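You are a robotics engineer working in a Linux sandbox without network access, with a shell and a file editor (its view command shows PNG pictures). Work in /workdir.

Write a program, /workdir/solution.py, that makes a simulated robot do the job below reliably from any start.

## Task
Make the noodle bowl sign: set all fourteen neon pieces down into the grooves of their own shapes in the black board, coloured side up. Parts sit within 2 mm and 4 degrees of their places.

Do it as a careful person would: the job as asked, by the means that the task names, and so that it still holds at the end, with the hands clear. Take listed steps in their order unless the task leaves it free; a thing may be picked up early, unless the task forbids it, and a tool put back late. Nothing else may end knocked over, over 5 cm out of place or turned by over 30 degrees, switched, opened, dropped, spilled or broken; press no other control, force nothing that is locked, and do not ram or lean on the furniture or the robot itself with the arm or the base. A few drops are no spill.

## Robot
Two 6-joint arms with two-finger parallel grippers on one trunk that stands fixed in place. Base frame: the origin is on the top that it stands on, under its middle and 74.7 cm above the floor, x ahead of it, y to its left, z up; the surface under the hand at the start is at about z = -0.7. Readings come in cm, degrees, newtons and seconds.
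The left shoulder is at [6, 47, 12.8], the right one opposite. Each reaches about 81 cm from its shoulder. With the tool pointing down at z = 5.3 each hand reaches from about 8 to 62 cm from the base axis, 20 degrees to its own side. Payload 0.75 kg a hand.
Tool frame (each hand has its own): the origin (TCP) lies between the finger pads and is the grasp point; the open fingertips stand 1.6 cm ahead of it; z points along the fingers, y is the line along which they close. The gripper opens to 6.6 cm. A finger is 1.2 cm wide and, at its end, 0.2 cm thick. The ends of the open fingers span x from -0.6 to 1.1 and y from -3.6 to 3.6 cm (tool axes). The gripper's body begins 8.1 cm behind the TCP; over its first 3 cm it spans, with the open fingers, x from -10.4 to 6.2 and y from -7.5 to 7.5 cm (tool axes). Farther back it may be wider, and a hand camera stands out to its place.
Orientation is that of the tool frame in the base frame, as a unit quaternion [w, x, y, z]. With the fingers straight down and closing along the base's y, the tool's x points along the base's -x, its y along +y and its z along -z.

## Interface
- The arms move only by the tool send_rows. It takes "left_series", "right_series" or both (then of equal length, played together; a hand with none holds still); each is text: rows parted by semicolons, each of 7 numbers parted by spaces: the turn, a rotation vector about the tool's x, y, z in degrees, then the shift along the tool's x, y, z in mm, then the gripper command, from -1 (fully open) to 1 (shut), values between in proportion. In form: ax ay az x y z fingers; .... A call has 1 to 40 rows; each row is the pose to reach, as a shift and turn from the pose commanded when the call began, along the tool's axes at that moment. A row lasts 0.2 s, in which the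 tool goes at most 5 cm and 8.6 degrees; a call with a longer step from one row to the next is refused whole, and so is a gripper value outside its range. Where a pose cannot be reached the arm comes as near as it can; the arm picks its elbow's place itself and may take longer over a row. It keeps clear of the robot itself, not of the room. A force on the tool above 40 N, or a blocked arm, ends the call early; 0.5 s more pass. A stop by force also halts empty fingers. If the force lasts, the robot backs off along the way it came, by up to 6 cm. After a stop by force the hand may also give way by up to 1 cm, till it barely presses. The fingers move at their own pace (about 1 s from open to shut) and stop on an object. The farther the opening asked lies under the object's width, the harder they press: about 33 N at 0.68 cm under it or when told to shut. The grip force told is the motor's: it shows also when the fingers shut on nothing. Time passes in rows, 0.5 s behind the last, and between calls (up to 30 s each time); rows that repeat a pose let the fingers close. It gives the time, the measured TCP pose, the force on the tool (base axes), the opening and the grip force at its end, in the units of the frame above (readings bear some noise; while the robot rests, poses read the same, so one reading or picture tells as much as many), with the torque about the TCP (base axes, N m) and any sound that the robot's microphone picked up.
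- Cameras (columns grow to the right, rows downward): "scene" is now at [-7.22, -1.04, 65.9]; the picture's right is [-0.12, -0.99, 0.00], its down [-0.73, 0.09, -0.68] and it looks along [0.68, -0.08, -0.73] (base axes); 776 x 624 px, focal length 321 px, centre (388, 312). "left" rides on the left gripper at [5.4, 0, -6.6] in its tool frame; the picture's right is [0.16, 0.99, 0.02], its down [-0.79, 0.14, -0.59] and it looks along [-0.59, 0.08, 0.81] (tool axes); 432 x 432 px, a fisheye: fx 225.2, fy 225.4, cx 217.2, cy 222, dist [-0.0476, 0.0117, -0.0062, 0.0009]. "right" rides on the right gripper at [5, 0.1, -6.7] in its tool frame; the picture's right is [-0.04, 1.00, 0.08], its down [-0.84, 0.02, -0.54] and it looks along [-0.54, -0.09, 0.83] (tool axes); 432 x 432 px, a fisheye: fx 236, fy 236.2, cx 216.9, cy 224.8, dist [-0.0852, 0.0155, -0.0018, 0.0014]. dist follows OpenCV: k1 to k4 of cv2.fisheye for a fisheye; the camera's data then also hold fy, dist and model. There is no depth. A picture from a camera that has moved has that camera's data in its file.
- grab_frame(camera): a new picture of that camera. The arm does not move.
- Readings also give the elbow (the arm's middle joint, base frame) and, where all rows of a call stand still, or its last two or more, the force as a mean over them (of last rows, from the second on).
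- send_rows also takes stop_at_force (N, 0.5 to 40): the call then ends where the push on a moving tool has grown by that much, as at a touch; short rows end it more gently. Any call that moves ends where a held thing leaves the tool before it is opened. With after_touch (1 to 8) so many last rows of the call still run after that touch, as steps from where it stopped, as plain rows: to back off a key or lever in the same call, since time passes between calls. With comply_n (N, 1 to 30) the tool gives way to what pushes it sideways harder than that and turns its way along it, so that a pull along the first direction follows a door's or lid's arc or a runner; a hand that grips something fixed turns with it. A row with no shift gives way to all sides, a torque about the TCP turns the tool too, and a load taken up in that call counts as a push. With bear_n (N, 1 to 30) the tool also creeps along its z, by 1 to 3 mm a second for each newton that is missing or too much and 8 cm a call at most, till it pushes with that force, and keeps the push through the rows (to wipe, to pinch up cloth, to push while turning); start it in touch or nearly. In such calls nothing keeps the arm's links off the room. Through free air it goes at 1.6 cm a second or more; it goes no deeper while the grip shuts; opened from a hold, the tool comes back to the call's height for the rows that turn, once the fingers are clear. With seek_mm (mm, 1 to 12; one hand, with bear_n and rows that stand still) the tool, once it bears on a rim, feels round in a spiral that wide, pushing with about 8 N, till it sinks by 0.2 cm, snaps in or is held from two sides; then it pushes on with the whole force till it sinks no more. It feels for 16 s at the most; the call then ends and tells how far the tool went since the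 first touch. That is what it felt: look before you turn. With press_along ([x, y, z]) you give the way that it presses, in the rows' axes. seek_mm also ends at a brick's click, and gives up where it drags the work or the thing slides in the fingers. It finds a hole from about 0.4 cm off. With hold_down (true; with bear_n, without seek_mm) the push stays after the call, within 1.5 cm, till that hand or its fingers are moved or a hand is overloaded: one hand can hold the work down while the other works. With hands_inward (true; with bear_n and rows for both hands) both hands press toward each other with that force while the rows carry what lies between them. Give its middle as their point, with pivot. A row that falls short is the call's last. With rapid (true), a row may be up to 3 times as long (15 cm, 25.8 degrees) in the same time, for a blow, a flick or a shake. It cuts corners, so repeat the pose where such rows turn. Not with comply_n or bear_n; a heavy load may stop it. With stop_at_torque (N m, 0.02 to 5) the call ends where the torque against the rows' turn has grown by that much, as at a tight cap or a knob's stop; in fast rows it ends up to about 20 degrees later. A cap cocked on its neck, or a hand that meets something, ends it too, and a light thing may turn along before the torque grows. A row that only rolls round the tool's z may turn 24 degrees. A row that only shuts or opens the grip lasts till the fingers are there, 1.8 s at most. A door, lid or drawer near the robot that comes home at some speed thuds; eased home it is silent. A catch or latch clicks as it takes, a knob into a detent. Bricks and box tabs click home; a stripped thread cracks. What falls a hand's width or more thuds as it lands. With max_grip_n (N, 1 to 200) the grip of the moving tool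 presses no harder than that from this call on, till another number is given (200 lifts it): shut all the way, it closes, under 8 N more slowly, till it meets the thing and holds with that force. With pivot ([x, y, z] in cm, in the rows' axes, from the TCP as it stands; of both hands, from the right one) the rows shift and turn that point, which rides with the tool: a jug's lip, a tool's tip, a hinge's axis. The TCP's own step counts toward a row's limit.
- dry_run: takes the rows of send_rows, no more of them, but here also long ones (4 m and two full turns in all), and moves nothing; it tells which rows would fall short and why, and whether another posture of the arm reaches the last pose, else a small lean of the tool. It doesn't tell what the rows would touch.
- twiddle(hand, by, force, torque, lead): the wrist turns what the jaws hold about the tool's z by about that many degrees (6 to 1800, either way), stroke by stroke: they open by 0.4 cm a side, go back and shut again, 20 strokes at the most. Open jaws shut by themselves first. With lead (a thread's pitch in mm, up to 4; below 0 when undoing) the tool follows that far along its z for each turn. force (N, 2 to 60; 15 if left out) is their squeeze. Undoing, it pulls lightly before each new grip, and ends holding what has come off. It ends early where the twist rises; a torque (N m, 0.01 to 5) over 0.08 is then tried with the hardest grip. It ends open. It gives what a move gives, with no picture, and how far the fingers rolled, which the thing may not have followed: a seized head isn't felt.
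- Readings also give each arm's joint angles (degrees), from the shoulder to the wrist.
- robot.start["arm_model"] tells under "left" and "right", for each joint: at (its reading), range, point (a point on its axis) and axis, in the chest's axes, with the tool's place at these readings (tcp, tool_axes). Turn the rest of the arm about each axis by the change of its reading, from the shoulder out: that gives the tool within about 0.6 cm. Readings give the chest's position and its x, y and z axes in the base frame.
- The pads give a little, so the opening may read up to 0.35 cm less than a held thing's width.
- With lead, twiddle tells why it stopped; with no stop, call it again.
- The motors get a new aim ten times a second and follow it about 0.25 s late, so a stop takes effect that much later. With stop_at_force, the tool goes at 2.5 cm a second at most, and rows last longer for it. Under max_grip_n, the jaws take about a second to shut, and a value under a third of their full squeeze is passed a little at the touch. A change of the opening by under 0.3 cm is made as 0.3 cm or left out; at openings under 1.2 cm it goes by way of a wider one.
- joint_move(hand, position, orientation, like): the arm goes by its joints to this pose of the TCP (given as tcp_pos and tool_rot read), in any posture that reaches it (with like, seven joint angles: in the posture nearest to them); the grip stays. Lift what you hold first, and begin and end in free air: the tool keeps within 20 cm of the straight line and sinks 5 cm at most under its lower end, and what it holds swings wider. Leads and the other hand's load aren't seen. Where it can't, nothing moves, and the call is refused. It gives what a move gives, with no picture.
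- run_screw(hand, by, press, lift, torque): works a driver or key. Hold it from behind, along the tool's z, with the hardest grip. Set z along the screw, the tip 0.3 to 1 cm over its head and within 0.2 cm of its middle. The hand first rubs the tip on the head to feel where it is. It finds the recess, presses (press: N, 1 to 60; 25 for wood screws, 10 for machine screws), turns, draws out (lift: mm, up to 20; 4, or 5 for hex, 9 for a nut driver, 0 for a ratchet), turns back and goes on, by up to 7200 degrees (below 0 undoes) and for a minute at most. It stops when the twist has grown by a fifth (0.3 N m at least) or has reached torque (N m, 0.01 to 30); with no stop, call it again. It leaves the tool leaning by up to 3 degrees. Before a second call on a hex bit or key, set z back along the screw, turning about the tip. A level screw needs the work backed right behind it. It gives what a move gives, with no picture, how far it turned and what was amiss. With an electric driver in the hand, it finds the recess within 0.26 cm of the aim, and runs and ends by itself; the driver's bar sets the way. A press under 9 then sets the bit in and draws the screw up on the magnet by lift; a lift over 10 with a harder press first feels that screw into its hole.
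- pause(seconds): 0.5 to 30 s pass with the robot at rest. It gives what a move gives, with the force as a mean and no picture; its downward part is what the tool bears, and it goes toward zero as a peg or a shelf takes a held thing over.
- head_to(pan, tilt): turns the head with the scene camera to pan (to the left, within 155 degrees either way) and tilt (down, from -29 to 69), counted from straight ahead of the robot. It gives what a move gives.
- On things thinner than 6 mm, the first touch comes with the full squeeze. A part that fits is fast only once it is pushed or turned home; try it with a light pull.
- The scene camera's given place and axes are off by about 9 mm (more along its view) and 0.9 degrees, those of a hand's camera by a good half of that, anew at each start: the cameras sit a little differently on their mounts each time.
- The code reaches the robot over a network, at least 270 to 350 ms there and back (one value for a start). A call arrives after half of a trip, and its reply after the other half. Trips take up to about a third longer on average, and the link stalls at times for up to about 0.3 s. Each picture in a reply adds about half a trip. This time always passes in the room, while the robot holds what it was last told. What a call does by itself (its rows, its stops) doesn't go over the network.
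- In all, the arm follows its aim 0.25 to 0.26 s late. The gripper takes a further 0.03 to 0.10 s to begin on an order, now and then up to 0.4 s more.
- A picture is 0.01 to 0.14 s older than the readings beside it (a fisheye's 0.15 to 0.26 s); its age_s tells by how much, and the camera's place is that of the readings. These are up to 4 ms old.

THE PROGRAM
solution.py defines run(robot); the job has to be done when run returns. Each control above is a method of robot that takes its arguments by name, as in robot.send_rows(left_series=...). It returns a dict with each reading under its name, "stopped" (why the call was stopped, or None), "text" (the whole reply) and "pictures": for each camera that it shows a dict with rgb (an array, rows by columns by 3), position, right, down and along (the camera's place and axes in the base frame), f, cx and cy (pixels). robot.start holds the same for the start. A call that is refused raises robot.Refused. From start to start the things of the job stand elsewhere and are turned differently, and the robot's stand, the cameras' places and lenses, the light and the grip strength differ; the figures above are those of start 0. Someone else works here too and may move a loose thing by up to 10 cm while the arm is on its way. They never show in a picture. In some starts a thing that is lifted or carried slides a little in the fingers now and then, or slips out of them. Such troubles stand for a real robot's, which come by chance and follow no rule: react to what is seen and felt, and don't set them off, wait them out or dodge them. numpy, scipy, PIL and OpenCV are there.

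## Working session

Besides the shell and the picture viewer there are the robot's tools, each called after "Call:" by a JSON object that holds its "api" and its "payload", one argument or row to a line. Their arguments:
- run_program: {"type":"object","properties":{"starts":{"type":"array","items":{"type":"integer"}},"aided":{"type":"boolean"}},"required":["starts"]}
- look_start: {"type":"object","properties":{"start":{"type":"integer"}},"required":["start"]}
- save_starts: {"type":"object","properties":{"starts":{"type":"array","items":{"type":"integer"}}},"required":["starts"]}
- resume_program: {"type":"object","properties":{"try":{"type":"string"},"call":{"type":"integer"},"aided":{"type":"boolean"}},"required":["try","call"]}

Start 0 reads:
time: 0.0
left_tcp_pos: [34.37, 7.53, 20.08]
left_tool_rot: [-0.007, 0.005, 1.0, 0.01]
left_contact_force: [1.0, -0.1, 0.3]
left_torque: [0.02, 0.06, 0.0]
left_gripper_width: 6.6
left_gripper_force: 0.0
left_joint angles: [54.3, 27.9, 0.0, 55.4, 0.1, 98.1, 53.7]
left_elbow: [17.31, 31.3, 36.49]
right_tcp_pos: [36.12, -20.8, 20.19]
right_tool_rot: [-0.009, -0.004, 1.0, -0.008]
right_contact_force: [0.3, -0.2, -0.6]
right_torque: [0.02, -0.01, -0.01]
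right_gripper_width: 6.6
right_gripper_force: 0.0
right_joint angles: [41.1, 8.7, 0.0, 83.9, 0.0, 88.7, 40.6]
right_elbow: [13.9, -40.1, 41.6]
chest position: [0.0, 0.01, 12.8]
chest axes: [[1.0, -0.0004, 0.0], [0.0004, 1.0, 0.0], [0.0, 0.0, 1.0]]
head pan, tilt: [-6.8, 47.0]
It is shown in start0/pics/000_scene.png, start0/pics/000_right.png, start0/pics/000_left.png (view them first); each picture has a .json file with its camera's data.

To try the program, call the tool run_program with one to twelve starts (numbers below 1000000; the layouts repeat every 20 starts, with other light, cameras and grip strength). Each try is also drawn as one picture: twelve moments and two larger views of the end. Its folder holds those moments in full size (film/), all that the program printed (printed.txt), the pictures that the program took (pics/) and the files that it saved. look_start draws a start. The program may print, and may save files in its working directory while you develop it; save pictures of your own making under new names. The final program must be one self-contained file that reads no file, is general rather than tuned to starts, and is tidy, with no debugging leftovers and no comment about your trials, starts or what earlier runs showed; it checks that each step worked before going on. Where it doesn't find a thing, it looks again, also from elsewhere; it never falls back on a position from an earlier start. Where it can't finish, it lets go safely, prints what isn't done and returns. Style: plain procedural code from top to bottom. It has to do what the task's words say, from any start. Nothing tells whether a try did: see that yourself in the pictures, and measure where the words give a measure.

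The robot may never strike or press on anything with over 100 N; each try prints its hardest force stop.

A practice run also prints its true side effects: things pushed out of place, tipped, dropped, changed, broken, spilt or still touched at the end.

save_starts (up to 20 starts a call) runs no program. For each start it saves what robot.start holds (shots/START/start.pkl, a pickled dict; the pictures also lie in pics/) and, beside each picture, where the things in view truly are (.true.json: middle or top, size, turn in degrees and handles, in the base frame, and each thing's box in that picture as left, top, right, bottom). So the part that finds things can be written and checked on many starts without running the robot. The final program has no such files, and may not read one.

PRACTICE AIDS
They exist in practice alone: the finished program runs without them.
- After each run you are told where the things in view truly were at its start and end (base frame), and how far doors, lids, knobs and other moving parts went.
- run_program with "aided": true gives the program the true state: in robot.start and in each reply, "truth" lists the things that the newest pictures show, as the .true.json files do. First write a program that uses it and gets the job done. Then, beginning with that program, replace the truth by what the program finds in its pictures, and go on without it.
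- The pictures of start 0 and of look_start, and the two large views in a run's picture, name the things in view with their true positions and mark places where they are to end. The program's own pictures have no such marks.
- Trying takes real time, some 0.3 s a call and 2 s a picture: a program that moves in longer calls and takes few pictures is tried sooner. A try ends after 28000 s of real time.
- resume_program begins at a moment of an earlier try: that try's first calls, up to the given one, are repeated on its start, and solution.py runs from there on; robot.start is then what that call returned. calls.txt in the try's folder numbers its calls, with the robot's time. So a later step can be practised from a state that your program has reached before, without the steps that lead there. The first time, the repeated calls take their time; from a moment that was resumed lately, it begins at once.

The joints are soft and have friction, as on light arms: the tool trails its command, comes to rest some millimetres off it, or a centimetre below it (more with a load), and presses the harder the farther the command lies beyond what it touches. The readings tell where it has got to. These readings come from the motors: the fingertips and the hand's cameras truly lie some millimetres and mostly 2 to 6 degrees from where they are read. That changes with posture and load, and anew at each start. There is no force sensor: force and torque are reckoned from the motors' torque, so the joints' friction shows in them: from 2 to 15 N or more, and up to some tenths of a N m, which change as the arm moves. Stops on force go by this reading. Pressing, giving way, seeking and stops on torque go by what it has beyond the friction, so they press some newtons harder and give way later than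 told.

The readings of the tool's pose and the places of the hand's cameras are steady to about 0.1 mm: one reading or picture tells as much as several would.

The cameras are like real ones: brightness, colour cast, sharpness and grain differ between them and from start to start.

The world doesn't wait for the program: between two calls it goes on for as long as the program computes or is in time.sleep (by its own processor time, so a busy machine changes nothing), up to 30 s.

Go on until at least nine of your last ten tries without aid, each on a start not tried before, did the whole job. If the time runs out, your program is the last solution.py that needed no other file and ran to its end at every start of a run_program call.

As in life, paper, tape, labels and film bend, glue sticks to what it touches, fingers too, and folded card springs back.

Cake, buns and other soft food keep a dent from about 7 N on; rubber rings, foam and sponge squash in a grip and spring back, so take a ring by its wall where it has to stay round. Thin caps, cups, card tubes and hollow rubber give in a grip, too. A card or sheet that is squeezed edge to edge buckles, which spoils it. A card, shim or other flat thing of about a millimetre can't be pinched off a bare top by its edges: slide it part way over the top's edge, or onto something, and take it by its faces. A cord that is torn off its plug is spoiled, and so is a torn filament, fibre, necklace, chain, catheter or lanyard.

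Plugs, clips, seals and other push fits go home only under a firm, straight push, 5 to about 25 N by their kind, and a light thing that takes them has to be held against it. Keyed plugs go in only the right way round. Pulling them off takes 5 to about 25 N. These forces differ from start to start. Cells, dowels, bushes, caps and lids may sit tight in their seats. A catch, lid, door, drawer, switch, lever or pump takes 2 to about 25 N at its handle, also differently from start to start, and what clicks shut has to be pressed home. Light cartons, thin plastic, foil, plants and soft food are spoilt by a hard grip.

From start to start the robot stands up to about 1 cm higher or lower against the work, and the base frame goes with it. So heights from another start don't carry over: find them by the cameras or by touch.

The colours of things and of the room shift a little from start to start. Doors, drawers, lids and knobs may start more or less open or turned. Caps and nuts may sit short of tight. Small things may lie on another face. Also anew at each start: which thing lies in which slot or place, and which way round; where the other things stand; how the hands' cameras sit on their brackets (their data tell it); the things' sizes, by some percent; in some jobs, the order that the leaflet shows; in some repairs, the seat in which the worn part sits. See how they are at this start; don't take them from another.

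```bash
cd /workdir && ls -laR . | head -50 && cat start0/pics/*.json; nproc; free -g; python3 -c "import cv2, scipy, numpy; print(cv2.__version__, scipy.__version__, numpy.__version__)"; python3 --version
```

```text
.:
total 16
drwxr-xr-x  4 agent agent 4096 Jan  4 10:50 .
drwxr-xr-x 22 root  root  4096 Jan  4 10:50 ..
drwxr-xr-x  2 agent agent 4096 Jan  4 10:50 pics
drwxr-xr-x  3 agent agent 4096 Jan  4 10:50 start0

./pics:
total 8
drwxr-xr-x 2 agent agent 4096 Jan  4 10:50 .
drwxr-xr-x 4 agent agent 4096 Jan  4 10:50 ..

./start0:
total 12
drwxr-xr-x 3 agent agent 4096 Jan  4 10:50 .
drwxr-xr-x 4 agent agent 4096 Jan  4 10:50 ..
drwxr-xr-x 2 agent agent 4096 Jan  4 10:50 pics

./start0/pics:
total 1276
drwxr-xr-x 2 agent agent   4096 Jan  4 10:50 .
drwxr-xr-x 3 agent agent   4096 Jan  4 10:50 ..
-rw-r--r-- 1 agent agent    270 Jan  1  1970 000_left.json
-rw-r--r-- 1 agent agent 295856 Jan  1  1970 000_left.png
-rw-r--r-- 1 agent agent    272 Jan  1  1970 000_right.json
-rw-r--r-- 1 agent agent 247180 Jan  1  1970 000_right.png
-rw-r--r-- 1 agent agent    194 Jan  1  1970 000_scene.json
-rw-r--r-- 1 agent agent 736654 Jan  1  1970 000_scene.png
{"position": [29.08, 7.44, 26.83], "right": [-0.1544, 0.988, 0.0002], "down": [0.8016, 0.1252, 0.5846], "along": [0.5776, 0.0903, -0.8113], "f": 225.2, "cx": 217.2, "cy": 222.0, "fy": 225.4, "dist": [-0.0476, 0.0117, -0.0062, 0.0009], "model": "fisheye", "age_s": 0.205}{"position": [31.25, -20.57, 26.97], "right": [0.0267, 0.9944, -0.1019], "down": [0.8475, 0.0316, 0.53], "along": [0.5302, -0.1005, -0.8419], "f": 236.0, "cx": 216.9, "cy": 224.8, "fy": 236.2, "dist": [-0.0852, 0.0155, -0.0018, 0.0014], "model": "fisheye", "age_s": 0.215}{"position": [-7.22, -1.04, 65.9], "right": [-0.1188, -0.9929, 0.0], "down": [-0.7258, 0.0869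, -0.6824], "along": [0.6776, -0.0811, -0.731], "f": 320.9, "cx": 388.0, "cy": 312.0, "age_s": 0.028}2
               total        used        free      shared  buff/cache   available
Mem:               3           0           3           0           0           3
Swap:              0           0           0
4.12.0 1.16.1 2.3.5
Python 3.13.15
```

View /workdir/start0/pics/000_scene.png

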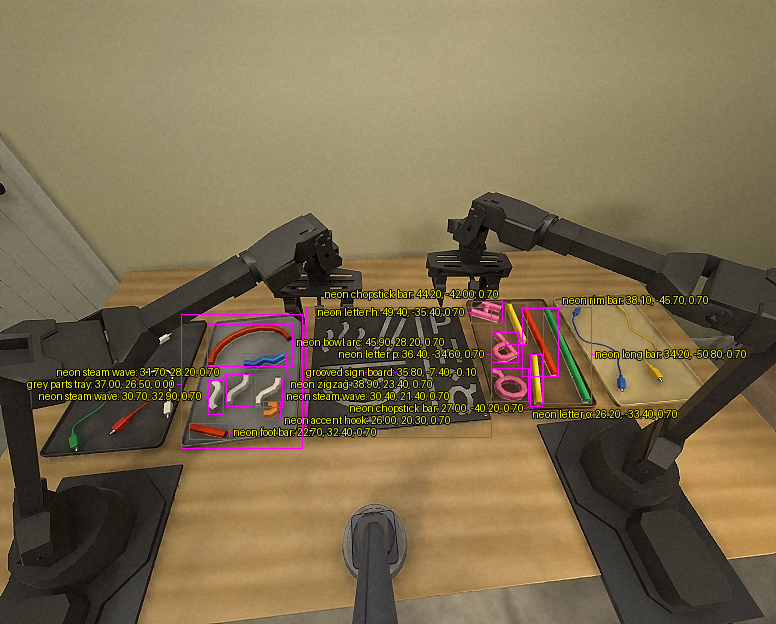

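View /workdir/start0/pics/000_right.png

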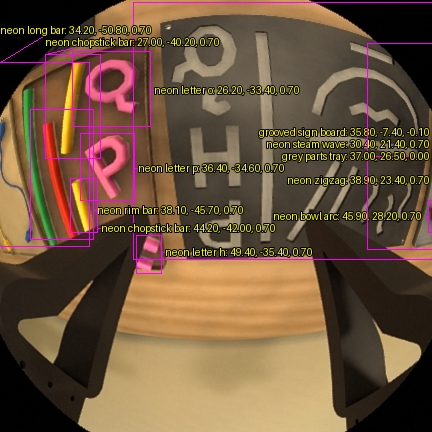

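View /workdir/start0/pics/000_left.png

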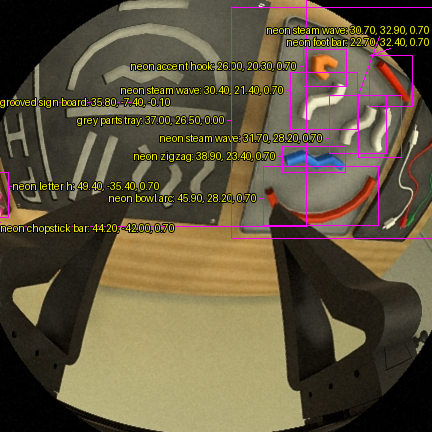

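Call:
{"api": "save_starts", "payload": {
  "starts": [0,1,2,3,4,5,6,7,8,9,10,11,12,13,14,15,16,17,18,19]
}}

```text
shots/0: start.pkl, pics/000_scene.true.json, pics/000_right.true.json, pics/000_left.true.json
shots/1: start.pkl, pics/000_scene.true.json, pics/000_right.true.json, pics/000_left.true.json
shots/2: start.pkl, pics/000_scene.true.json, pics/000_right.true.json, pics/000_left.true.json
shots/3: start.pkl, pics/000_scene.true.json, pics/000_right.true.json, pics/000_left.true.json
shots/4: start.pkl, pics/000_scene.true.json, pics/000_right.true.json, pics/000_left.true.json
shots/5: start.pkl, pics/000_scene.true.json, pics/000_right.true.json, pics/000_left.true.json
shots/6: start.pkl, pics/000_scene.true.json, pics/000_right.true.json, pics/000_left.true.json
shots/7: start.pkl, pics/000_scene.true.json, pics/000_right.true.json, pics/000_left.true.json
shots/8: start.pkl, pics/000_scene.true.json, pics/000_right.true.json, pics/000_left.true.json
shots/9: start.pkl, pics/000_scene.true.json, pics/000_right.true.json, pics/000_left.true.json
shots/10: start.pkl, pics/000_scene.true.json, pics/000_right.true.json, pics/000_left.true.json
shots/11: start.pkl, pics/000_scene.true.json, pics/000_right.true.json, pics/000_left.true.json
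shots/12: start.pkl, pics/000_scene.true.json, pics/000_right.true.json, pics/000_left.true.json
shots/13: start.pkl, pics/000_scene.true.json, pics/000_right.true.json, pics/000_left.true.json
shots/14: start.pkl, pics/000_scene.true.json, pics/000_right.true.json, pics/000_left.true.json
shots/15: start.pkl, pics/000_scene.true.json, pics/000_right.true.json, pics/000_left.true.json
shots/16: start.pkl, pics/000_scene.true.json, pics/000_right.true.json, pics/000_left.true.json
shots/17: start.pkl, pics/000_scene.true.json, pics/000_right.true.json, pics/000_left.true.json
shots/18: start.pkl, pics/000_scene.true.json, pics/000_right.true.json, pics/000_left.true.json
shots/19: start.pkl, pics/000_scene.true.json, pics/000_right.true.json, pics/000_left.true.json
```

```bash
cd /workdir && ls shots/0 shots/0/pics; cat shots/0/pics/000_scene.true.json; python3 -c "
import pickle
s=pickle.load(open('shots/0/start.pkl','rb'))
for k,v in s.items():
    if k=='pictures':
        for c,p in v.items(): print(c,{a:(b if a!='rgb' else b.shape) for a,b in p.items()})
    else: print(k,repr(v))
"
```

```text
shots/0:
pics
start.pkl

shots/0/pics:
000_left.json
000_left.png
000_left.true.json
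000_right.json
000_right.png
000_right.true.json
000_scene.json
000_scene.png
000_scene.true.json
{"time_s": 0.0, "things": [{"name": "grooved sign board", "centre": [35.8, -7.4, -0.1], "size": [39.2, 33.0, 1.2], "yaw": -91.0, "tilt": 0, "foot_top_z": [-0.7, 0.5], "box": [306, 307, 491, 437]}, {"name": "neon bowl arc", "centre": [45.9, 28.2, 0.7], "size": [20.1, 8.0, 2.0], "yaw": 107.0, "tilt": 0, "foot_top_z": [-0.3, 1.7], "box": [207, 324, 292, 366]}, {"name": "neon rim bar", "centre": [38.1, -45.7, 0.7], "size": [20.6, 1.2, 2.0], "yaw": -3.0, "tilt": 0, "foot_top_z": [-0.3, 1.7], "box": [522, 308, 558, 376]}, {"name": "neon foot bar", "centre": [22.7, 32.4, 0.7], "size": [7.7, 1.2, 2.0], "yaw": 72.0, "tilt": 0, "foot_top_z": [-0.3, 1.7], "box": [189, 423, 229, 439]}, {"name": "neon zigzag", "centre": [38.9, 23.4, 0.7], "size": [9.6, 2.4, 2.0], "yaw": -82.0, "tilt": 0, "foot_top_z": [-0.3, 1.7], "box": [243, 353, 286, 369]}, {"name": "neon steam wave", "centre": [30.7, 32.9, 0.7], "size": [2.7, 7.7, 2.0], "yaw": -75.0, "tilt": 0, "foot_top_z": [-0.3, 1.7], "box": [208, 380, 223, 414]}, {"name": "neon steam wave", "centre": [31.7, 28.2, 0.7], "size": [2.7, 7.7, 2.0], "yaw": -111.0, "tilt": 0, "foot_top_z": [-0.3, 1.7], "box": [226, 374, 251, 406]}, {"name": "neon steam wave", "centre": [30.4, 21.4, 0.7], "size": [2.7, 7.7, 2.0], "yaw": 59.0, "tilt": 0, "foot_top_z": [-0.3, 1.7], "box": [255, 377, 282, 407]}, {"name": "neon chopstick bar", "centre": [44.2, -42.0, 0.7], "size": [12.9, 1.2, 2.0], "yaw": 176.0, "tilt": 0, "foot_top_z": [-0.3, 1.7], "box": [505, 303, 527, 344]}, {"name": "neon chopstick bar", "centre": [27.0, -40.2, 0.7], "size": [12.9, 1.2, 2.0], "yaw": 161.0, "tilt": 0, "foot_top_z": [-0.3, 1.7], "box": [530, 354, 542, 406]}, {"name": "neon long bar", "centre":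 [34.2, -50.8, 0.7], "size": [27.9, 1.2, 2.0], "yaw": 173.0, "tilt": 0, "foot_top_z": [-0.3, 1.7], "box": [543, 307, 591, 403]}, {"name": "neon letter p", "centre": [36.4, -34.6, 0.7], "size": [5.6, 7.4, 2.0], "yaw": 109.0, "tilt": 0, "foot_top_z": [-0.3, 1.7], "box": [491, 332, 518, 362]}, {"name": "neon letter h", "centre": [49.4, -35.4, 0.7], "size": [5.4, 7.4, 2.0], "yaw": -29.0, "tilt": 0, "foot_top_z": [-0.3, 1.7], "box": [471, 301, 502, 323]}, {"name": "neon letter o", "centre": [26.2, -33.4, 0.7], "size": [7.4, 7.3, 2.0], "yaw": -11.0, "tilt": 0, "foot_top_z": [-0.3, 1.7], "box": [491, 368, 528, 401]}, {"name": "neon accent hook", "centre": [26.0, 20.3, 0.7], "size": [3.1, 3.7, 2.0], "yaw": -141.0, "tilt": 0, "foot_top_z": [-0.3, 1.7], "box": [263, 401, 280, 419]}, {"name": "grey parts tray", "centre": [37.0, 26.5, 0.0], "size": [23.0, 33.5, 1.4], "yaw": -88.0, "tilt": 0, "foot_top_z": [-0.7, 0.7], "box": [181, 314, 302, 448]}]}stopped None
text 'time: 0.0\nleft_tcp_pos: [34.37, 7.53, 20.08]\nleft_tool_rot: [-0.007, 0.005, 1.0, 0.01]\nleft_contact_force: [1.0, -0.1, 0.3]\nleft_torque: [0.02, 0.06, 0.0]\nleft_gripper_width: 6.6\nleft_gripper_force: 0.0\nleft_joint angles: [54.3, 27.9, 0.0, 55.4, 0.1, 98.1, 53.7]\nleft_elbow: [17.31, 31.3, 36.49]\nright_tcp_pos: [36.12, -20.8, 20.19]\nright_tool_rot: [-0.009, -0.004, 1.0, -0.008]\nright_contact_force: [0.3, -0.2, -0.6]\nright_torque: [0.02, -0.01, -0.01]\nright_gripper_width: 6.6\nright_gripper_force: 0.0\nright_joint angles: [41.1, 8.7, 0.0, 83.9, 0.0, 88.7, 40.6]\nright_elbow: [13.9, -40.1, 41.6]\nchest position: [0.0, 0.01, 12.8]\nchest axes: [[1.0, -0.0004, 0.0], [0.0004, 1.0, 0.0], [0.0, 0.0, 1.0]]\nhead pan, tilt: [-6.8, 47.0]'
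time 0.0
left_tcp_pos [34.37, 7.53, 20.08]
left_tool_rot [-0.007, 0.005, 1.0, 0.01]
left_contact_force [1.0, -0.1, 0.3]
left_torque [0.02, 0.06, 0.0]
left_gripper_width 6.6
left_gripper_force 0.0
left_joint angles [54.3, 27.9, 0.0, 55.4, 0.1, 98.1, 53.7]
left_elbow [17.31, 31.3, 36.49]
right_tcp_pos [36.12, -20.8, 20.19]
right_tool_rot [-0.009, -0.004, 1.0, -0.008]
right_contact_force [0.3, -0.2, -0.6]
right_torque [0.02, -0.01, -0.01]
right_gripper_width 6.6
right_gripper_force 0.0
right_joint angles [41.1, 8.7, 0.0, 83.9, 0.0, 88.7, 40.6]
right_elbow [13.9, -40.1, 41.6]
chest position [0.0, 0.01, 12.8]
chest axes [[1.0, -0.0004, 0.0], [0.0004, 1.0, 0.0], [0.0, 0.0, 1.0]]
head pan, tilt [-6.8, 47.0]
scene {'position': array([-7.22, -1.04, 65.9 ]), 'right': array([-0.1188, -0.9929,  0.    ]), 'down': array([-0.7258,  0.0869, -0.6824]), 'along': array([ 0.6776, -0.0811, -0.731 ]), 'f': 320.9, 'cx': 388.0, 'cy': 312.0, 'age_s': 0.028, 'rgb': (624, 776, 3)}
right {'position': array([ 31.25, -20.57,  26.97]), 'right': array([ 0.0267,  0.9944, -0.1019]), 'down': array([0.8475, 0.0316, 0.53  ]), 'along': array([ 0.5302, -0.1005, -0.8419]), 'f': 236.0, 'cx': 216.9, 'cy': 224.8, 'fy': 236.2, 'dist': array([-0.0852,  0.0155, -0.0018,  0.0014]), 'model': 'fisheye', 'age_s': 0.215, 'rgb': (432, 432, 3)}
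left {'position': array([29.08,  7.44, 26.83]), 'right': array([-1.544e-01,  9.880e-01,  2.000e-04]), 'down': array([0.8016, 0.1252, 0.5846]), 'along': array([ 0.5776,  0.0903, -0.8113]), 'f': 225.2, 'cx': 217.2, 'cy': 222.0, 'fy': 225.4, 'dist': array([-0.0476,  0.0117, -0.0062,  0.0009]), 'model': 'fisheye', 'age_s': 0.205, 'rgb': (432, 432, 3)}
arm_model {'left': {'at': [54.27, 27.87, 0.0, 55.44, 0.08, 98.07, 53.68], 'range': [[-175.0, 175.0], [-104.0, 70.0], [0.0, 0.0], [2.0, 178.0], [-175.0, 175.0], [-105.0, 126.0], [-175.0, 175.0]], 'point': [[6.0, 47.0, -4.8], [6.0, 47.0, 0.0], [6.0, 47.0, 0.0], [17.26, 31.34, 23.74], [28.86, 15.22, 26.07], [34.66, 7.16, 27.24], [34.51, 7.35, 16.77]], 'axis': [[0.0, 0.0, -1.0], [0.8117, 0.584, 0.0], [0.0, 0.0, 0.0], [0.8117, 0.584, 0.0], [-0.58, 0.8062, -0.1166], [0.8118, 0.5839, -0.0014], [0.0152, -0.0187, 0.9997]], 'slides': [False, False, False, False, False, False, False], 'tcp': [34.37, 7.53, 7.27], 'tool_axes': [[-0.9999, 0.0094, 0.0146], [0.0097, 0.9998, 0.0186], [-0.0144, 0.0187, -0.9997]]}, 'right': {'at': [41.07, 8.72, 0.0, 83.94, -0.02, 88.7, 40.59], 'range': [[-175.0, 175.0], [-104.0, 70.0], [0.0, 0.0], [2.0, 178.0], [-175.0, 175.0], [-105.0, 126.0], [-175.0, 175.0]], 'point': [[6.0, -47.0, -4.8], [6.0, -47.0, 0.0], [6.0, -47.0, 0.0], [13.87, -40.14, 28.75], [28.93, -27.02, 27.82], [36.46, -20.46, 27.36], [36.28, -20.62, 16.89]], 'axis': [[0.0, 0.0, 1.0], [-0.6569, 0.754, 0.0], [0.0, 0.0, 0.0], [-0.6569, 0.754, 0.0], [0.7531, 0.6562, -0.0464], [-0.6569, 0.754, -0.0004], [-0.0177, -0.0159, -0.9997]], 'slides': [False, False, False, False, False, False, False], 'tcp': [36.12, -20.77, 7.39], 'tool_axes': [[-0.9998, -0.0074, 0.017], [-0.0076, 0.9998, -0.0157], [-0.0169, -0.0159, -0.9997]]}}
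```

Call:
{"api": "look_start", "payload": {
  "start": 1
}}

```text
time: 0.0
left_tcp_pos: [34.37, 7.31, 20.58]
left_tool_rot: [-0.008, 0.005, 1.0, 0.01]
left_contact_force: [0.7, -0.3, 0.8]
left_torque: [0.01, 0.02, -0.01]
left_gripper_width: 6.61
left_gripper_force: 0.1
left_joint angles: [54.4, 28.6, 0.0, 53.2, 0.0, 99.6, 53.8]
left_elbow: [17.39, 31.1, 36.29]
right_tcp_pos: [30.01, -18.52, 25.09]
right_tool_rot: [-0.008, -0.004, 1.0, -0.008]
right_contact_force: [0.3, 0.0, -0.4]
right_torque: [-0.01, -0.05, -0.01]
right_gripper_width: 6.61
right_gripper_force: 0.1
right_joint angles: [49.8, 3.7, 0.0, 81.2, 0.1, 96.4, 49.4]
right_elbow: [11.1, -41.0, 42.41]
chest position: [0.01, 0.0, 12.8]
chest axes: [[1.0, -0.0004, 0.0], [0.0004, 1.0, 0.0], [0.0, 0.0, 1.0]]
head pan, tilt: [-7.8, 59.8]
pictures: runs/002_start1/pics/000_scene.png, runs/002_start1/pics/000_right.png, runs/002_start1/pics/000_left.png
```

```bash
cd /workdir && mkdir -p v && python3 -c "
import pickle,json,numpy as np,cv2
for i in range(20):
    t=json.load(open(f'shots/{i}/pics/000_scene.true.json'))['things']
    s=pickle.load(open(f'shots/{i}/start.pkl','rb'))
    print('==',i,s['left_tcp_pos'],s['right_tcp_pos'],s['head pan, tilt'],s['pictures']['scene']['position'],s['pictures']['scene']['f'],s['pictures']['scene']['rgb'].shape,s['pictures']['left']['f'],s['pictures']['right']['f'], s['arm_model']['left']['point'][0])
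    for x in t: print('  ',x['name'],x['centre'],x['size'],x['yaw'],x['tilt'],x['foot_top_z'],{k:v for k,v in x.items() if k not in('name','centre','size','yaw','tilt','foot_top_z','box')})
" | head -150
python3 -c "
import pickle,json,numpy as np,cv2
for g in range(5):
    ims=[]
    for i in range(g*4,g*4+4):
        s=pickle.load(open(f'shots/{i}/start.pkl','rb'))
        ims.append(s['pictures']['scene']['rgb'][:,:,::-1])
    cv2.imwrite(f'v/sc{g}.png',np.vstack([np.hstack(ims[:2]),np.hstack(ims[2:])]))
s=pickle.load(open(f'shots/0/start.pkl','rb'))
cv2.imwrite('v/a.png',cv2.resize(s['pictures']['scene']['rgb'][280:470,160:620,::-1],None,fx=4,fy=4,interpolation=cv2.INTER_CUBIC))
cv2.imwrite('v/b.png',cv2.resize(np.hstack([s['pictures'][c]['rgb'][:,:,::-1] for c in ('left','right')]),None,fx=2.2,fy=2.2,interpolation=cv2.INTER_CUBIC))
"
```

```text
== 0 [34.37, 7.53, 20.08] [36.12, -20.8, 20.19] [-6.8, 47.0] [-7.22 -1.04 65.9 ] 320.9 (624, 776, 3) 225.2 236.0 [6.0, 47.0, -4.8]
   grooved sign board [35.8, -7.4, -0.1] [39.2, 33.0, 1.2] -91.0 0 [-0.7, 0.5] {}
   neon bowl arc [45.9, 28.2, 0.7] [20.1, 8.0, 2.0] 107.0 0 [-0.3, 1.7] {}
   neon rim bar [38.1, -45.7, 0.7] [20.6, 1.2, 2.0] -3.0 0 [-0.3, 1.7] {}
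   neon foot bar [22.7, 32.4, 0.7] [7.7, 1.2, 2.0] 72.0 0 [-0.3, 1.7] {}
   neon zigzag [38.9, 23.4, 0.7] [9.6, 2.4, 2.0] -82.0 0 [-0.3, 1.7] {}
   neon steam wave [30.7, 32.9, 0.7] [2.7, 7.7, 2.0] -75.0 0 [-0.3, 1.7] {}
   neon steam wave [31.7, 28.2, 0.7] [2.7, 7.7, 2.0] -111.0 0 [-0.3, 1.7] {}
   neon steam wave [30.4, 21.4, 0.7] [2.7, 7.7, 2.0] 59.0 0 [-0.3, 1.7] {}
   neon chopstick bar [44.2, -42.0, 0.7] [12.9, 1.2, 2.0] 176.0 0 [-0.3, 1.7] {}
   neon chopstick bar [27.0, -40.2, 0.7] [12.9, 1.2, 2.0] 161.0 0 [-0.3, 1.7] {}
   neon long bar [34.2, -50.8, 0.7] [27.9, 1.2, 2.0] 173.0 0 [-0.3, 1.7] {}
   neon letter p [36.4, -34.6, 0.7] [5.6, 7.4, 2.0] 109.0 0 [-0.3, 1.7] {}
   neon letter h [49.4, -35.4, 0.7] [5.4, 7.4, 2.0] -29.0 0 [-0.3, 1.7] {}
   neon letter o [26.2, -33.4, 0.7] [7.4, 7.3, 2.0] -11.0 0 [-0.3, 1.7] {}
   neon accent hook [26.0, 20.3, 0.7] [3.1, 3.7, 2.0] -141.0 0 [-0.3, 1.7] {}
   grey parts tray [37.0, 26.5, 0.0] [23.0, 33.5, 1.4] -88.0 0 [-0.7, 0.7] {}
== 1 [34.37, 7.31, 20.58] [30.01, -18.52, 25.09] [-7.8, 59.8] [-8.73 -0.99 64.08] 373.1 (624, 776, 3) 237.4 233.5 [6.0, 47.0, -4.8]
   grooved sign board [39.8, -5.5, 0.5] [39.0, 32.9, 1.2] -90.0 0 [-0.1, 1.1] {}
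   neon bowl arc [48.9, 27.8, 1.2] [20.0, 8.0, 2.0] -92.0 0 [0.3, 2.2] {}
   neon rim bar [40.2, -45.1, 1.2] [20.6, 1.2, 2.0] 177.0 0 [0.3, 2.2] {}
   neon foot bar [24.1, 33.9, 1.2] [7.7, 1.2, 2.0] -72.0 0 [0.3, 2.2] {}
   neon zigzag [40.3, 26.1, 1.2] [9.6, 2.4, 2.0] 91.0 0 [0.3, 2.2] {}
   neon steam wave [30.4, 34.0, 1.2] [2.7, 7.6, 2.0] 126.0 0 [0.3, 2.2] {}
   neon steam wave [29.8, 28.3, 1.2] [2.7, 7.6, 2.0] -31.0 0 [0.3, 2.2] {}
   neon steam wave [33.4, 22.1, 1.2] [2.7, 7.6, 2.0] 91.0 0 [0.3, 2.2] {}
   neon chopstick bar [42.7, -39.5, 1.2] [12.8, 1.2, 2.0] 178.0 0 [0.3, 2.2] {}
   neon chopstick bar [29.9, -40.3, 1.2] [12.8, 1.2, 2.0] -15.0 0 [0.3, 2.2] {}
   neon long bar [36.7, -50.0, 1.2] [27.7, 1.2, 2.0] 179.0 0 [0.3, 2.2] {}
   neon letter p [49.5, -33.0, 1.2] [5.6, 7.4, 2.0] 52.0 0 [0.3, 2.2] {}
   neon letter h [38.0, -33.8, 1.2] [5.3, 7.4, 2.0] -100.0 0 [0.3, 2.2] {}
   neon letter o [28.0, -34.0, 1.2] [7.4, 7.3, 2.0] 85.0 0 [0.3, 2.2] {}
   neon accent hook [25.0, 22.0, 1.2] [3.1, 3.7, 2.0] -159.0 0 [0.3, 2.2] {}
   grey parts tray [37.2, 27.9, 0.6] [23.0, 33.5, 1.4] -88.0 0 [-0.1, 1.3] {}
== 2 [30.87, 17.35, 26.03] [33.4, -10.79, 22.8] [2.3, 60.2] [-8.72  0.28 64.03] 310.1 (624, 776, 3) 229.2 220.7 [6.0, 47.0, -4.8]
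   grooved sign board [41.7, 3.1, 0.0] [37.1, 31.2, 1.2] 14.0 0 [-0.6, 0.6] {}
   neon bowl arc [46.2, 37.9, 0.7] [19.0, 7.6, 1.9] -88.0 0 [-0.2, 1.7] {}
   neon rim bar [37.1, -34.2, 0.7] [19.5, 1.2, 1.9] -2.0 0 [-0.2, 1.7] {}
   neon foot bar [26.3, 36.5, 0.7] [7.3, 1.2, 1.9] 60.0 0 [-0.2, 1.7] {}
   neon zigzag [40.8, 32.4, 0.7] [9.1, 2.3, 1.9] 100.0 0 [-0.2, 1.7] {}
   neon steam wave [35.0, 41.0, 0.7] [2.5, 7.3, 1.9] 67.0 0 [-0.2, 1.7] {}
   neon steam wave [32.7, 35.1, 0.7] [2.5, 7.3, 1.9] -64.0 0 [-0.2, 1.7] {}
   neon steam wave [35.9, 29.1, 0.7] [2.5, 7.3, 1.9] 10.0 0 [-0.2, 1.7] {}
   neon chopstick bar [44.9, -27.4, 0.7] [12.2, 1.2, 1.9] -166.0 0 [-0.2, 1.7] {}
   neon chopstick bar [28.8, -30.7, 0.7] [12.2, 1.2, 1.9] -163.0 0 [-0.2, 1.7] {}
   neon long bar [35.0, -38.4, 0.7] [26.4, 1.2, 1.9] -174.0 0 [-0.2, 1.7] {}
   neon letter p [36.0, -24.0, 0.7] [5.3, 7.0, 1.9] -33.0 0 [-0.2, 1.7] {}
   neon letter h [25.3, -22.6, 0.7] [5.1, 7.0, 1.9] 125.0 0 [-0.2, 1.7] {}
   neon letter o [43.1, -21.5, 0.7] [7.0, 6.9, 1.9] -167.0 0 [-0.2, 1.7] {}
   neon accent hook [26.7, 28.7, 0.7] [3.0, 3.5, 1.9] -21.0 0 [-0.2, 1.7] {}
   brown parts tray [35.3, -29.2, 0.1] [23.0, 33.5, 1.4] -86.0 0 [-0.6, 0.8] {}
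== 3 [31.61, 15.87, 23.28] [33.22, -11.21, 20.67] [3.3, 56.0] [-8.2   0.45 64.58] 300.6 (624, 776, 3) 228.1 216.1 [6.0, 47.0, -4.8]
   grooved sign board [44.0, -0.3, 0.4] [37.9, 31.9, 1.2] -97.0 0 [-0.2, 1.0] {}
   neon bowl arc [54.3, 33.1, 1.2] [19.4, 7.7, 1.9] 89.0 0 [0.2, 2.1] {}
   neon rim bar [36.6, -37.8, 1.2] [19.9, 1.2, 1.9] 171.0 0 [0.2, 2.1] {}
   neon foot bar [27.4, 40.7, 1.2] [7.5, 1.2, 1.9] 95.0 0 [0.2, 2.1] {}
   neon zigzag [43.0, 30.1, 1.2] [9.3, 2.3, 1.9] 83.0 0 [0.2, 2.1] {}
   neon steam wave [39.4, 42.1, 1.2] [2.6, 7.4, 1.9] 7.0 0 [0.2, 2.1] {}
   neon steam wave [35.9, 35.8, 1.2] [2.6, 7.4, 1.9] 75.0 0 [0.2, 2.1] {}
   neon steam wave [36.5, 27.1, 1.2] [2.6, 7.4, 1.9] -147.0 0 [0.2, 2.1] {}
   neon chopstick bar [45.2, -33.3, 1.2] [12.5, 1.2, 1.9] -5.0 0 [0.2, 2.1] {}
   neon chopstick bar [28.2, -34.0, 1.2] [12.5, 1.2, 1.9] 171.0 0 [0.2, 2.1] {}
   neon long bar [37.6, -42.2, 1.2] [26.9, 1.2, 1.9] 168.0 0 [0.2, 2.1] {}
   neon letter p [50.9, -26.6, 1.2] [5.4, 7.2, 1.9] 69.0 0 [0.2, 2.1] {}
   neon letter h [39.5, -27.2, 1.2] [5.2, 7.2, 1.9] 75.0 0 [0.2, 2.1] {}
   neon letter o [27.1, -25.7, 1.2] [7.2, 7.1, 1.9] -3.0 0 [0.2, 2.1] {}
   neon accent hook [27.5, 30.7, 1.2] [3.0, 3.6, 1.9] 168.0 0 [0.2, 2.1] {}
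   brown parts tray [37.2, -33.3, 0.5] [23.0, 33.5, 1.4] -97.0 0 [-0.2, 1.2] {}
== 4 [34.33, 7.95, 20.56] [32.63, -13.24, 25.84] [-11.2, 55.1] [-8.22 -1.54 64.7 ] 292.0 (624, 776, 3) 242.5 235.8 [6.0, 47.0, -4.8]
   grooved sign board [35.2, -5.0, 0.4] [39.6, 33.3, 1.3] -86.0 0 [-0.3, 1.0] {}
   neon bowl arc [43.4, 29.2, 1.1] [20.3, 8.1, 2.0] 87.0 0 [0.1, 2.1] {}
   neon rim bar [37.5, -44.2, 1.1] [20.8, 1.3, 2.0] 0.0 0 [0.1, 2.1] {}
   neon foot bar [19.6, 33.3, 1.1] [7.8, 1.3, 2.0] 106.0 0 [0.1, 2.1] {}
   neon zigzag [36.9, 28.8, 1.1] [9.7, 2.4, 2.0] -92.0 0 [0.1, 2.1] {}
   neon steam wave [27.9, 37.2, 1.1] [2.7, 7.7, 2.0] 141.0 0 [0.1, 2.1] {}
   neon steam wave [29.2, 31.8, 1.1] [2.7, 7.7, 2.0] 101.0 0 [0.1, 2.1] {}
   neon steam wave [29.4, 25.4, 1.1] [2.7, 7.7, 2.0] -84.0 0 [0.1, 2.1] {}
   neon chopstick bar [42.6, -37.7, 1.1] [13.0, 1.3, 2.0] -178.0 0 [0.1, 2.1] {}
   neon chopstick bar [27.5, -39.6, 1.1] [13.0, 1.3, 2.0] -180.0 0 [0.1, 2.1] {}
   neon long bar [34.4, -48.5, 1.1] [28.1, 1.3, 2.0] 4.0 0 [0.1, 2.1] {}
   neon letter p [37.3, -30.8, 1.1] [5.7, 7.5, 2.0] 104.0 0 [0.1, 2.1] {}
   neon letter h [46.8, -31.1, 1.1] [5.4, 7.5, 2.0] -90.0 0 [0.1, 2.1] {}
   neon letter o [25.2, -34.1, 1.1] [7.5, 7.4, 2.0] -39.0 0 [0.1, 2.1] {}
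   neon accent hook [21.4, 24.2, 1.1] [3.1, 3.8, 2.0] -136.0 0 [0.1, 2.1] {}
   grey parts tray [34.7, 29.7, 0.4] [23.0, 33.5, 1.4] -87.0 0 [-0.3, 1.1] {}
== 5 [31.02, 28.24, 31.6] [34.51, -6.0, 19.97] [6.6, 57.1] [-8.37  0.88 64.43] 395.7 (624, 776, 3) 223.2 229.0 [6.0, 47.0, -4.8]
   grooved sign board [36.4, 8.9, -0.2] [39.6, 33.3, 1.3] -84.0 0 [-0.8, 0.5] {}
   neon bowl arc [47.3, 43.7, 0.6] [20.3, 8.1, 2.0] 100.0 0 [-0.4, 1.6] {}
   neon rim bar [45.6, -28.9, 0.6] [20.8, 1.3, 2.0] -168.0 0 [-0.4, 1.6] {}
   neon foot bar [25.9, 43.8, 0.6] [7.8, 1.3, 2.0] 88.0 0 [-0.4, 1.6] {}
   neon zigzag [39.4, 42.0, 0.6] [9.7, 2.4, 2.0] 90.0 0 [-0.4, 1.6] {}
   neon steam wave [32.6, 49.4, 0.6] [2.7, 7.7, 2.0] -116.0 0 [-0.4, 1.6] {}
   neon steam wave [30.5, 42.8, 0.6] [2.7, 7.7, 2.0] 42.0 0 [-0.4, 1.6] {}
   neon steam wave [31.8, 36.0, 0.6] [2.7, 7.7, 2.0] 65.0 0 [-0.4, 1.6] {}
   neon chopstick bar [47.3, -24.5, 0.6] [13.0, 1.3, 2.0] -171.0 0 [-0.4, 1.6] {}
   neon chopstick bar [33.6, -28.1, 0.6] [13.0, 1.3, 2.0] -175.0 0 [-0.4, 1.6] {}
   neon long bar [41.5, -33.1, 0.6] [28.1, 1.3, 2.0] -170.0 0 [-0.4, 1.6] {}
   neon letter p [49.7, -16.7, 0.6] [5.7, 7.5, 2.0] 32.0 0 [-0.4, 1.6] {}
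   neon letter h [40.6, -19.2, 0.6] [5.4, 7.5, 2.0] -110.0 0 [-0.4, 1.6] {}
   neon letter o [30.5, -22.6, 0.6] [7.5, 7.4, 2.0] -66.0 0 [-0.4, 1.6] {}
   neon accent hook [23.8, 36.6, 0.6] [3.1, 3.8, 2.0] -77.0 0 [-0.4, 1.6] {}
   brown parts tray [41.2, -25.6, -0.1] [23.0, 33.5, 1.4] -80.0 0 [-0.8, 0.6] {}
== 6 [34.5, 23.59, 23.61] [32.79, -12.52, 20.51] [-1.1, 58.5] [-8.49 -0.14 64.25] 307.6 (624, 776, 3) 229.8 211.2 [6.0, 47.0, -4.8]
   grooved sign board [37.4, 2.7, 0.2] [40.1, 33.8, 1.3] 179.0 0 [-0.5, 0.8] {}
   neon bowl arc [46.7, 36.3, 0.9] [20.6, 8.2, 2.0] 85.0 0 [-0.1, 1.9] {}
   neon rim bar [39.9, -33.9, 0.9] [21.1, 1.3, 2.0] -176.0 0 [-0.1, 1.9] {}
   neon foot bar [21.7, 39.4, 0.9] [7.9, 1.3, 2.0] 93.0 0 [-0.1, 1.9] {}
   neon zigzag [36.0, 34.0, 0.9] [9.8, 2.4, 2.0] -85.0 0 [-0.1, 1.9] {}
   neon steam wave [29.2, 42.0, 0.9] [2.7, 7.8, 2.0] -100.0 0 [-0.1, 1.9] {}
   neon steam wave [28.3, 37.4, 0.9] [2.7, 7.8, 2.0] 52.0 0 [-0.1, 1.9] {}
   neon steam wave [31.9, 30.1, 0.9] [2.7, 7.8, 2.0] 48.0 0 [-0.1, 1.9] {}
   neon chopstick bar [45.3, -30.3, 0.9] [13.2, 1.3, 2.0] 179.0 0 [-0.1, 1.9] {}
   neon chopstick bar [29.1, -31.2, 0.9] [13.2, 1.3, 2.0] -178.0 0 [-0.1, 1.9] {}
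   neon long bar [39.4, -38.7, 0.9] [28.5, 1.3, 2.0] -179.0 0 [-0.1, 1.9] {}
   neon letter p [37.4, -24.4, 0.9] [5.8, 7.6, 2.0] 15.0 0 [-0.1, 1.9] {}
   neon letter h [48.9, -24.1, 0.9] [5.5, 7.6, 2.0] -79.0 0 [-0.1, 1.9] {}
   neon letter o [27.3, -23.7, 0.9] [7.6, 7.5, 2.0] 114.0 0 [-0.1, 1.9] {}
   neon accent hook [22.8, 31.9, 0.9] [3.2, 3.8, 2.0] -89.0 0 [-0.1, 1.9] {}
   grey parts tray [35.4, 36.0, 0.2] [23.0, 33.5, 1.4] -89.0 0 [-0.5, 0.9] {}
== 7 [33.51, 10.89, 20.69] [32.71, -13.0, 25.29] [-3.6, 56.9] [-8.3  -0.48 64.46] 319.7 (624, 776, 3) 232.9 218.9 [6.0, 47.0, -4.8]
   grooved sign board [37.7, -2.8, 0.4] [39.5, 33.3, 1.2] 5.0 0 [-0.2, 1.0] {}
   neon bowl arc [44.1, 31.5, 1.2] [20.3, 8.1, 2.0] 83.0 0 [0.2, 2.2] {}
   neon rim bar [33.1, -43.6, 1.2] [20.8, 1.2, 2.0] 2.0 0 [0.2, 2.2] {}
   neon foot bar [21.5, 35.7, 1.2] [7.8, 1.2, 2.0] -104.0 0 [0.2, 2.2] {}
   neon zigzag [35.2, 28.4, 1.2] [9.7, 2.4, 2.0] 92.0 0 [0.2, 2.2] {}
   neon steam wave [30.1, 37.5, 1.2] [2.7, 7.7, 2.0] -78.0 0 [0.2, 2.2] {}
   neon steam wave [29.5, 30.8, 1.2] [2.7, 7.7, 2.0] -155.0 0 [0.2, 2.2] {}
   neon steam wave [29.5, 24.8, 1.2] [2.7, 7.7, 2.0] 77.0 0 [0.2, 2.2] {}
   neon chopstick bar [43.1, -39.7, 1.2] [13.0, 1.2, 2.0] -176.0 0 [0.2, 2.2] {}
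   neon chopstick bar [27.2, -40.6, 1.2] [13.0, 1.2, 2.0] -4.0 0 [0.2, 2.2] {}
   neon long bar [37.8, -47.2, 1.2] [28.1, 1.2, 2.0] 177.0 0 [0.2, 2.2] {}
   neon letter p [46.6, -34.2, 1.2] [5.7, 7.5, 2.0] 96.0 0 [0.2, 2.2] {}
   neon letter h [36.1, -34.1, 1.2] [5.4, 7.5, 2.0] 97.0 0 [0.2, 2.2] {}
   neon letter o [24.3, -34.6, 1.2] [7.5, 7.4, 2.0] 164.0 0 [0.2, 2.2] {}
   neon accent hook [22.2, 25.6, 1.2] [3.1, 3.8, 2.0] -31.0 0 [0.2, 2.2] {}
   grey parts tray [34.4, 30.5, 0.5] [23.0, 33.5, 1.4] -87.0 0 [-0.2, 1.2] {}
== 8 [33.37, 11.32, 20.69] [31.97, -14.71, 20.75] [-4.7, 59.4] [-8.64 -0.61 64.13] 389.7 (624, 776, 3) 226.7 247.5 [6.0, 47.0, -4.8]
   grooved sign board [40.1, -3.8, 0.5] [35.3, 29.7, 1.1] -92.0 0 [-0.1, 1.0] {}
   neon bowl arc [48.4, 29.5, 1.2] [18.1, 7.2, 1.8] -90.0 0 [0.3, 2.1] {}
   neon rim bar [41.7, -43.1, 1.2] [18.6, 1.1, 1.8] -170.0 0 [0.3, 2.1] {}
   neon foot bar [25.0, 32.6, 1.2] [7.0, 1.1, 1.8] -86.0 0 [0.3, 2.1] {}
   neon zigzag [41.3, 27.6, 1.2] [8.6, 2.2, 1.8] -63.0 0 [0.3, 2.1] {}
   neon steam wave [34.7, 35.0, 1.2] [2.4, 6.9, 1.8] -29.0 0 [0.3, 2.1] {}
   neon steam wave [30.9, 30.3, 1.2] [2.4, 6.9, 1.8] -107.0 0 [0.3, 2.1] {}
   neon steam wave [33.2, 23.3, 1.2] [2.4, 6.9, 1.8] 78.0 0 [0.3, 2.1] {}
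   neon chopstick bar [47.2, -38.7, 1.2] [11.6, 1.1, 1.8] -172.0 0 [0.3, 2.1] {}
   neon chopstick bar [33.2, -38.1, 1.2] [11.6, 1.1, 1.8] -167.0 0 [0.3, 2.1] {}
   neon long bar [40.1, -48.0, 1.2] [25.1, 1.1, 1.8] -171.0 0 [0.3, 2.1] {}
   neon letter p [40.9, -31.9, 1.2] [5.1, 6.7, 1.8] 31.0 0 [0.3, 2.1] {}
   neon letter h [50.1, -31.2, 1.2] [4.8, 6.7, 1.8] -71.0 0 [0.3, 2.1] {}Traceback (most recent call last):
  File "<string>", line 7, in <module>
    for x in t: print('  ',x['name'],x['centre'],x['size'],x['yaw'],x['tilt'],x['foot_top_z'],{k:v for k,v in x.items() if k not in('name','centre','size','yaw','tilt','foot_top_z','box')})
                ~~~~~^^^^^^^^^^^^^^^^^^^^^^^^^^^^^^^^^^^^^^^^^^^^^^^^^^^^^^^^^^^^^^^^^^^^^^^^^^^^^^^^^^^^^^^^^^^^^^^^^^^^^^^^^^^^^^^^^^^^^^^^^^^^^^^^^^^^^^^^^^^^^^^^^^^^^^^^^^^^^^^^^^^^^^^^
BrokenPipeError: [Errno 32] Broken pipe
```

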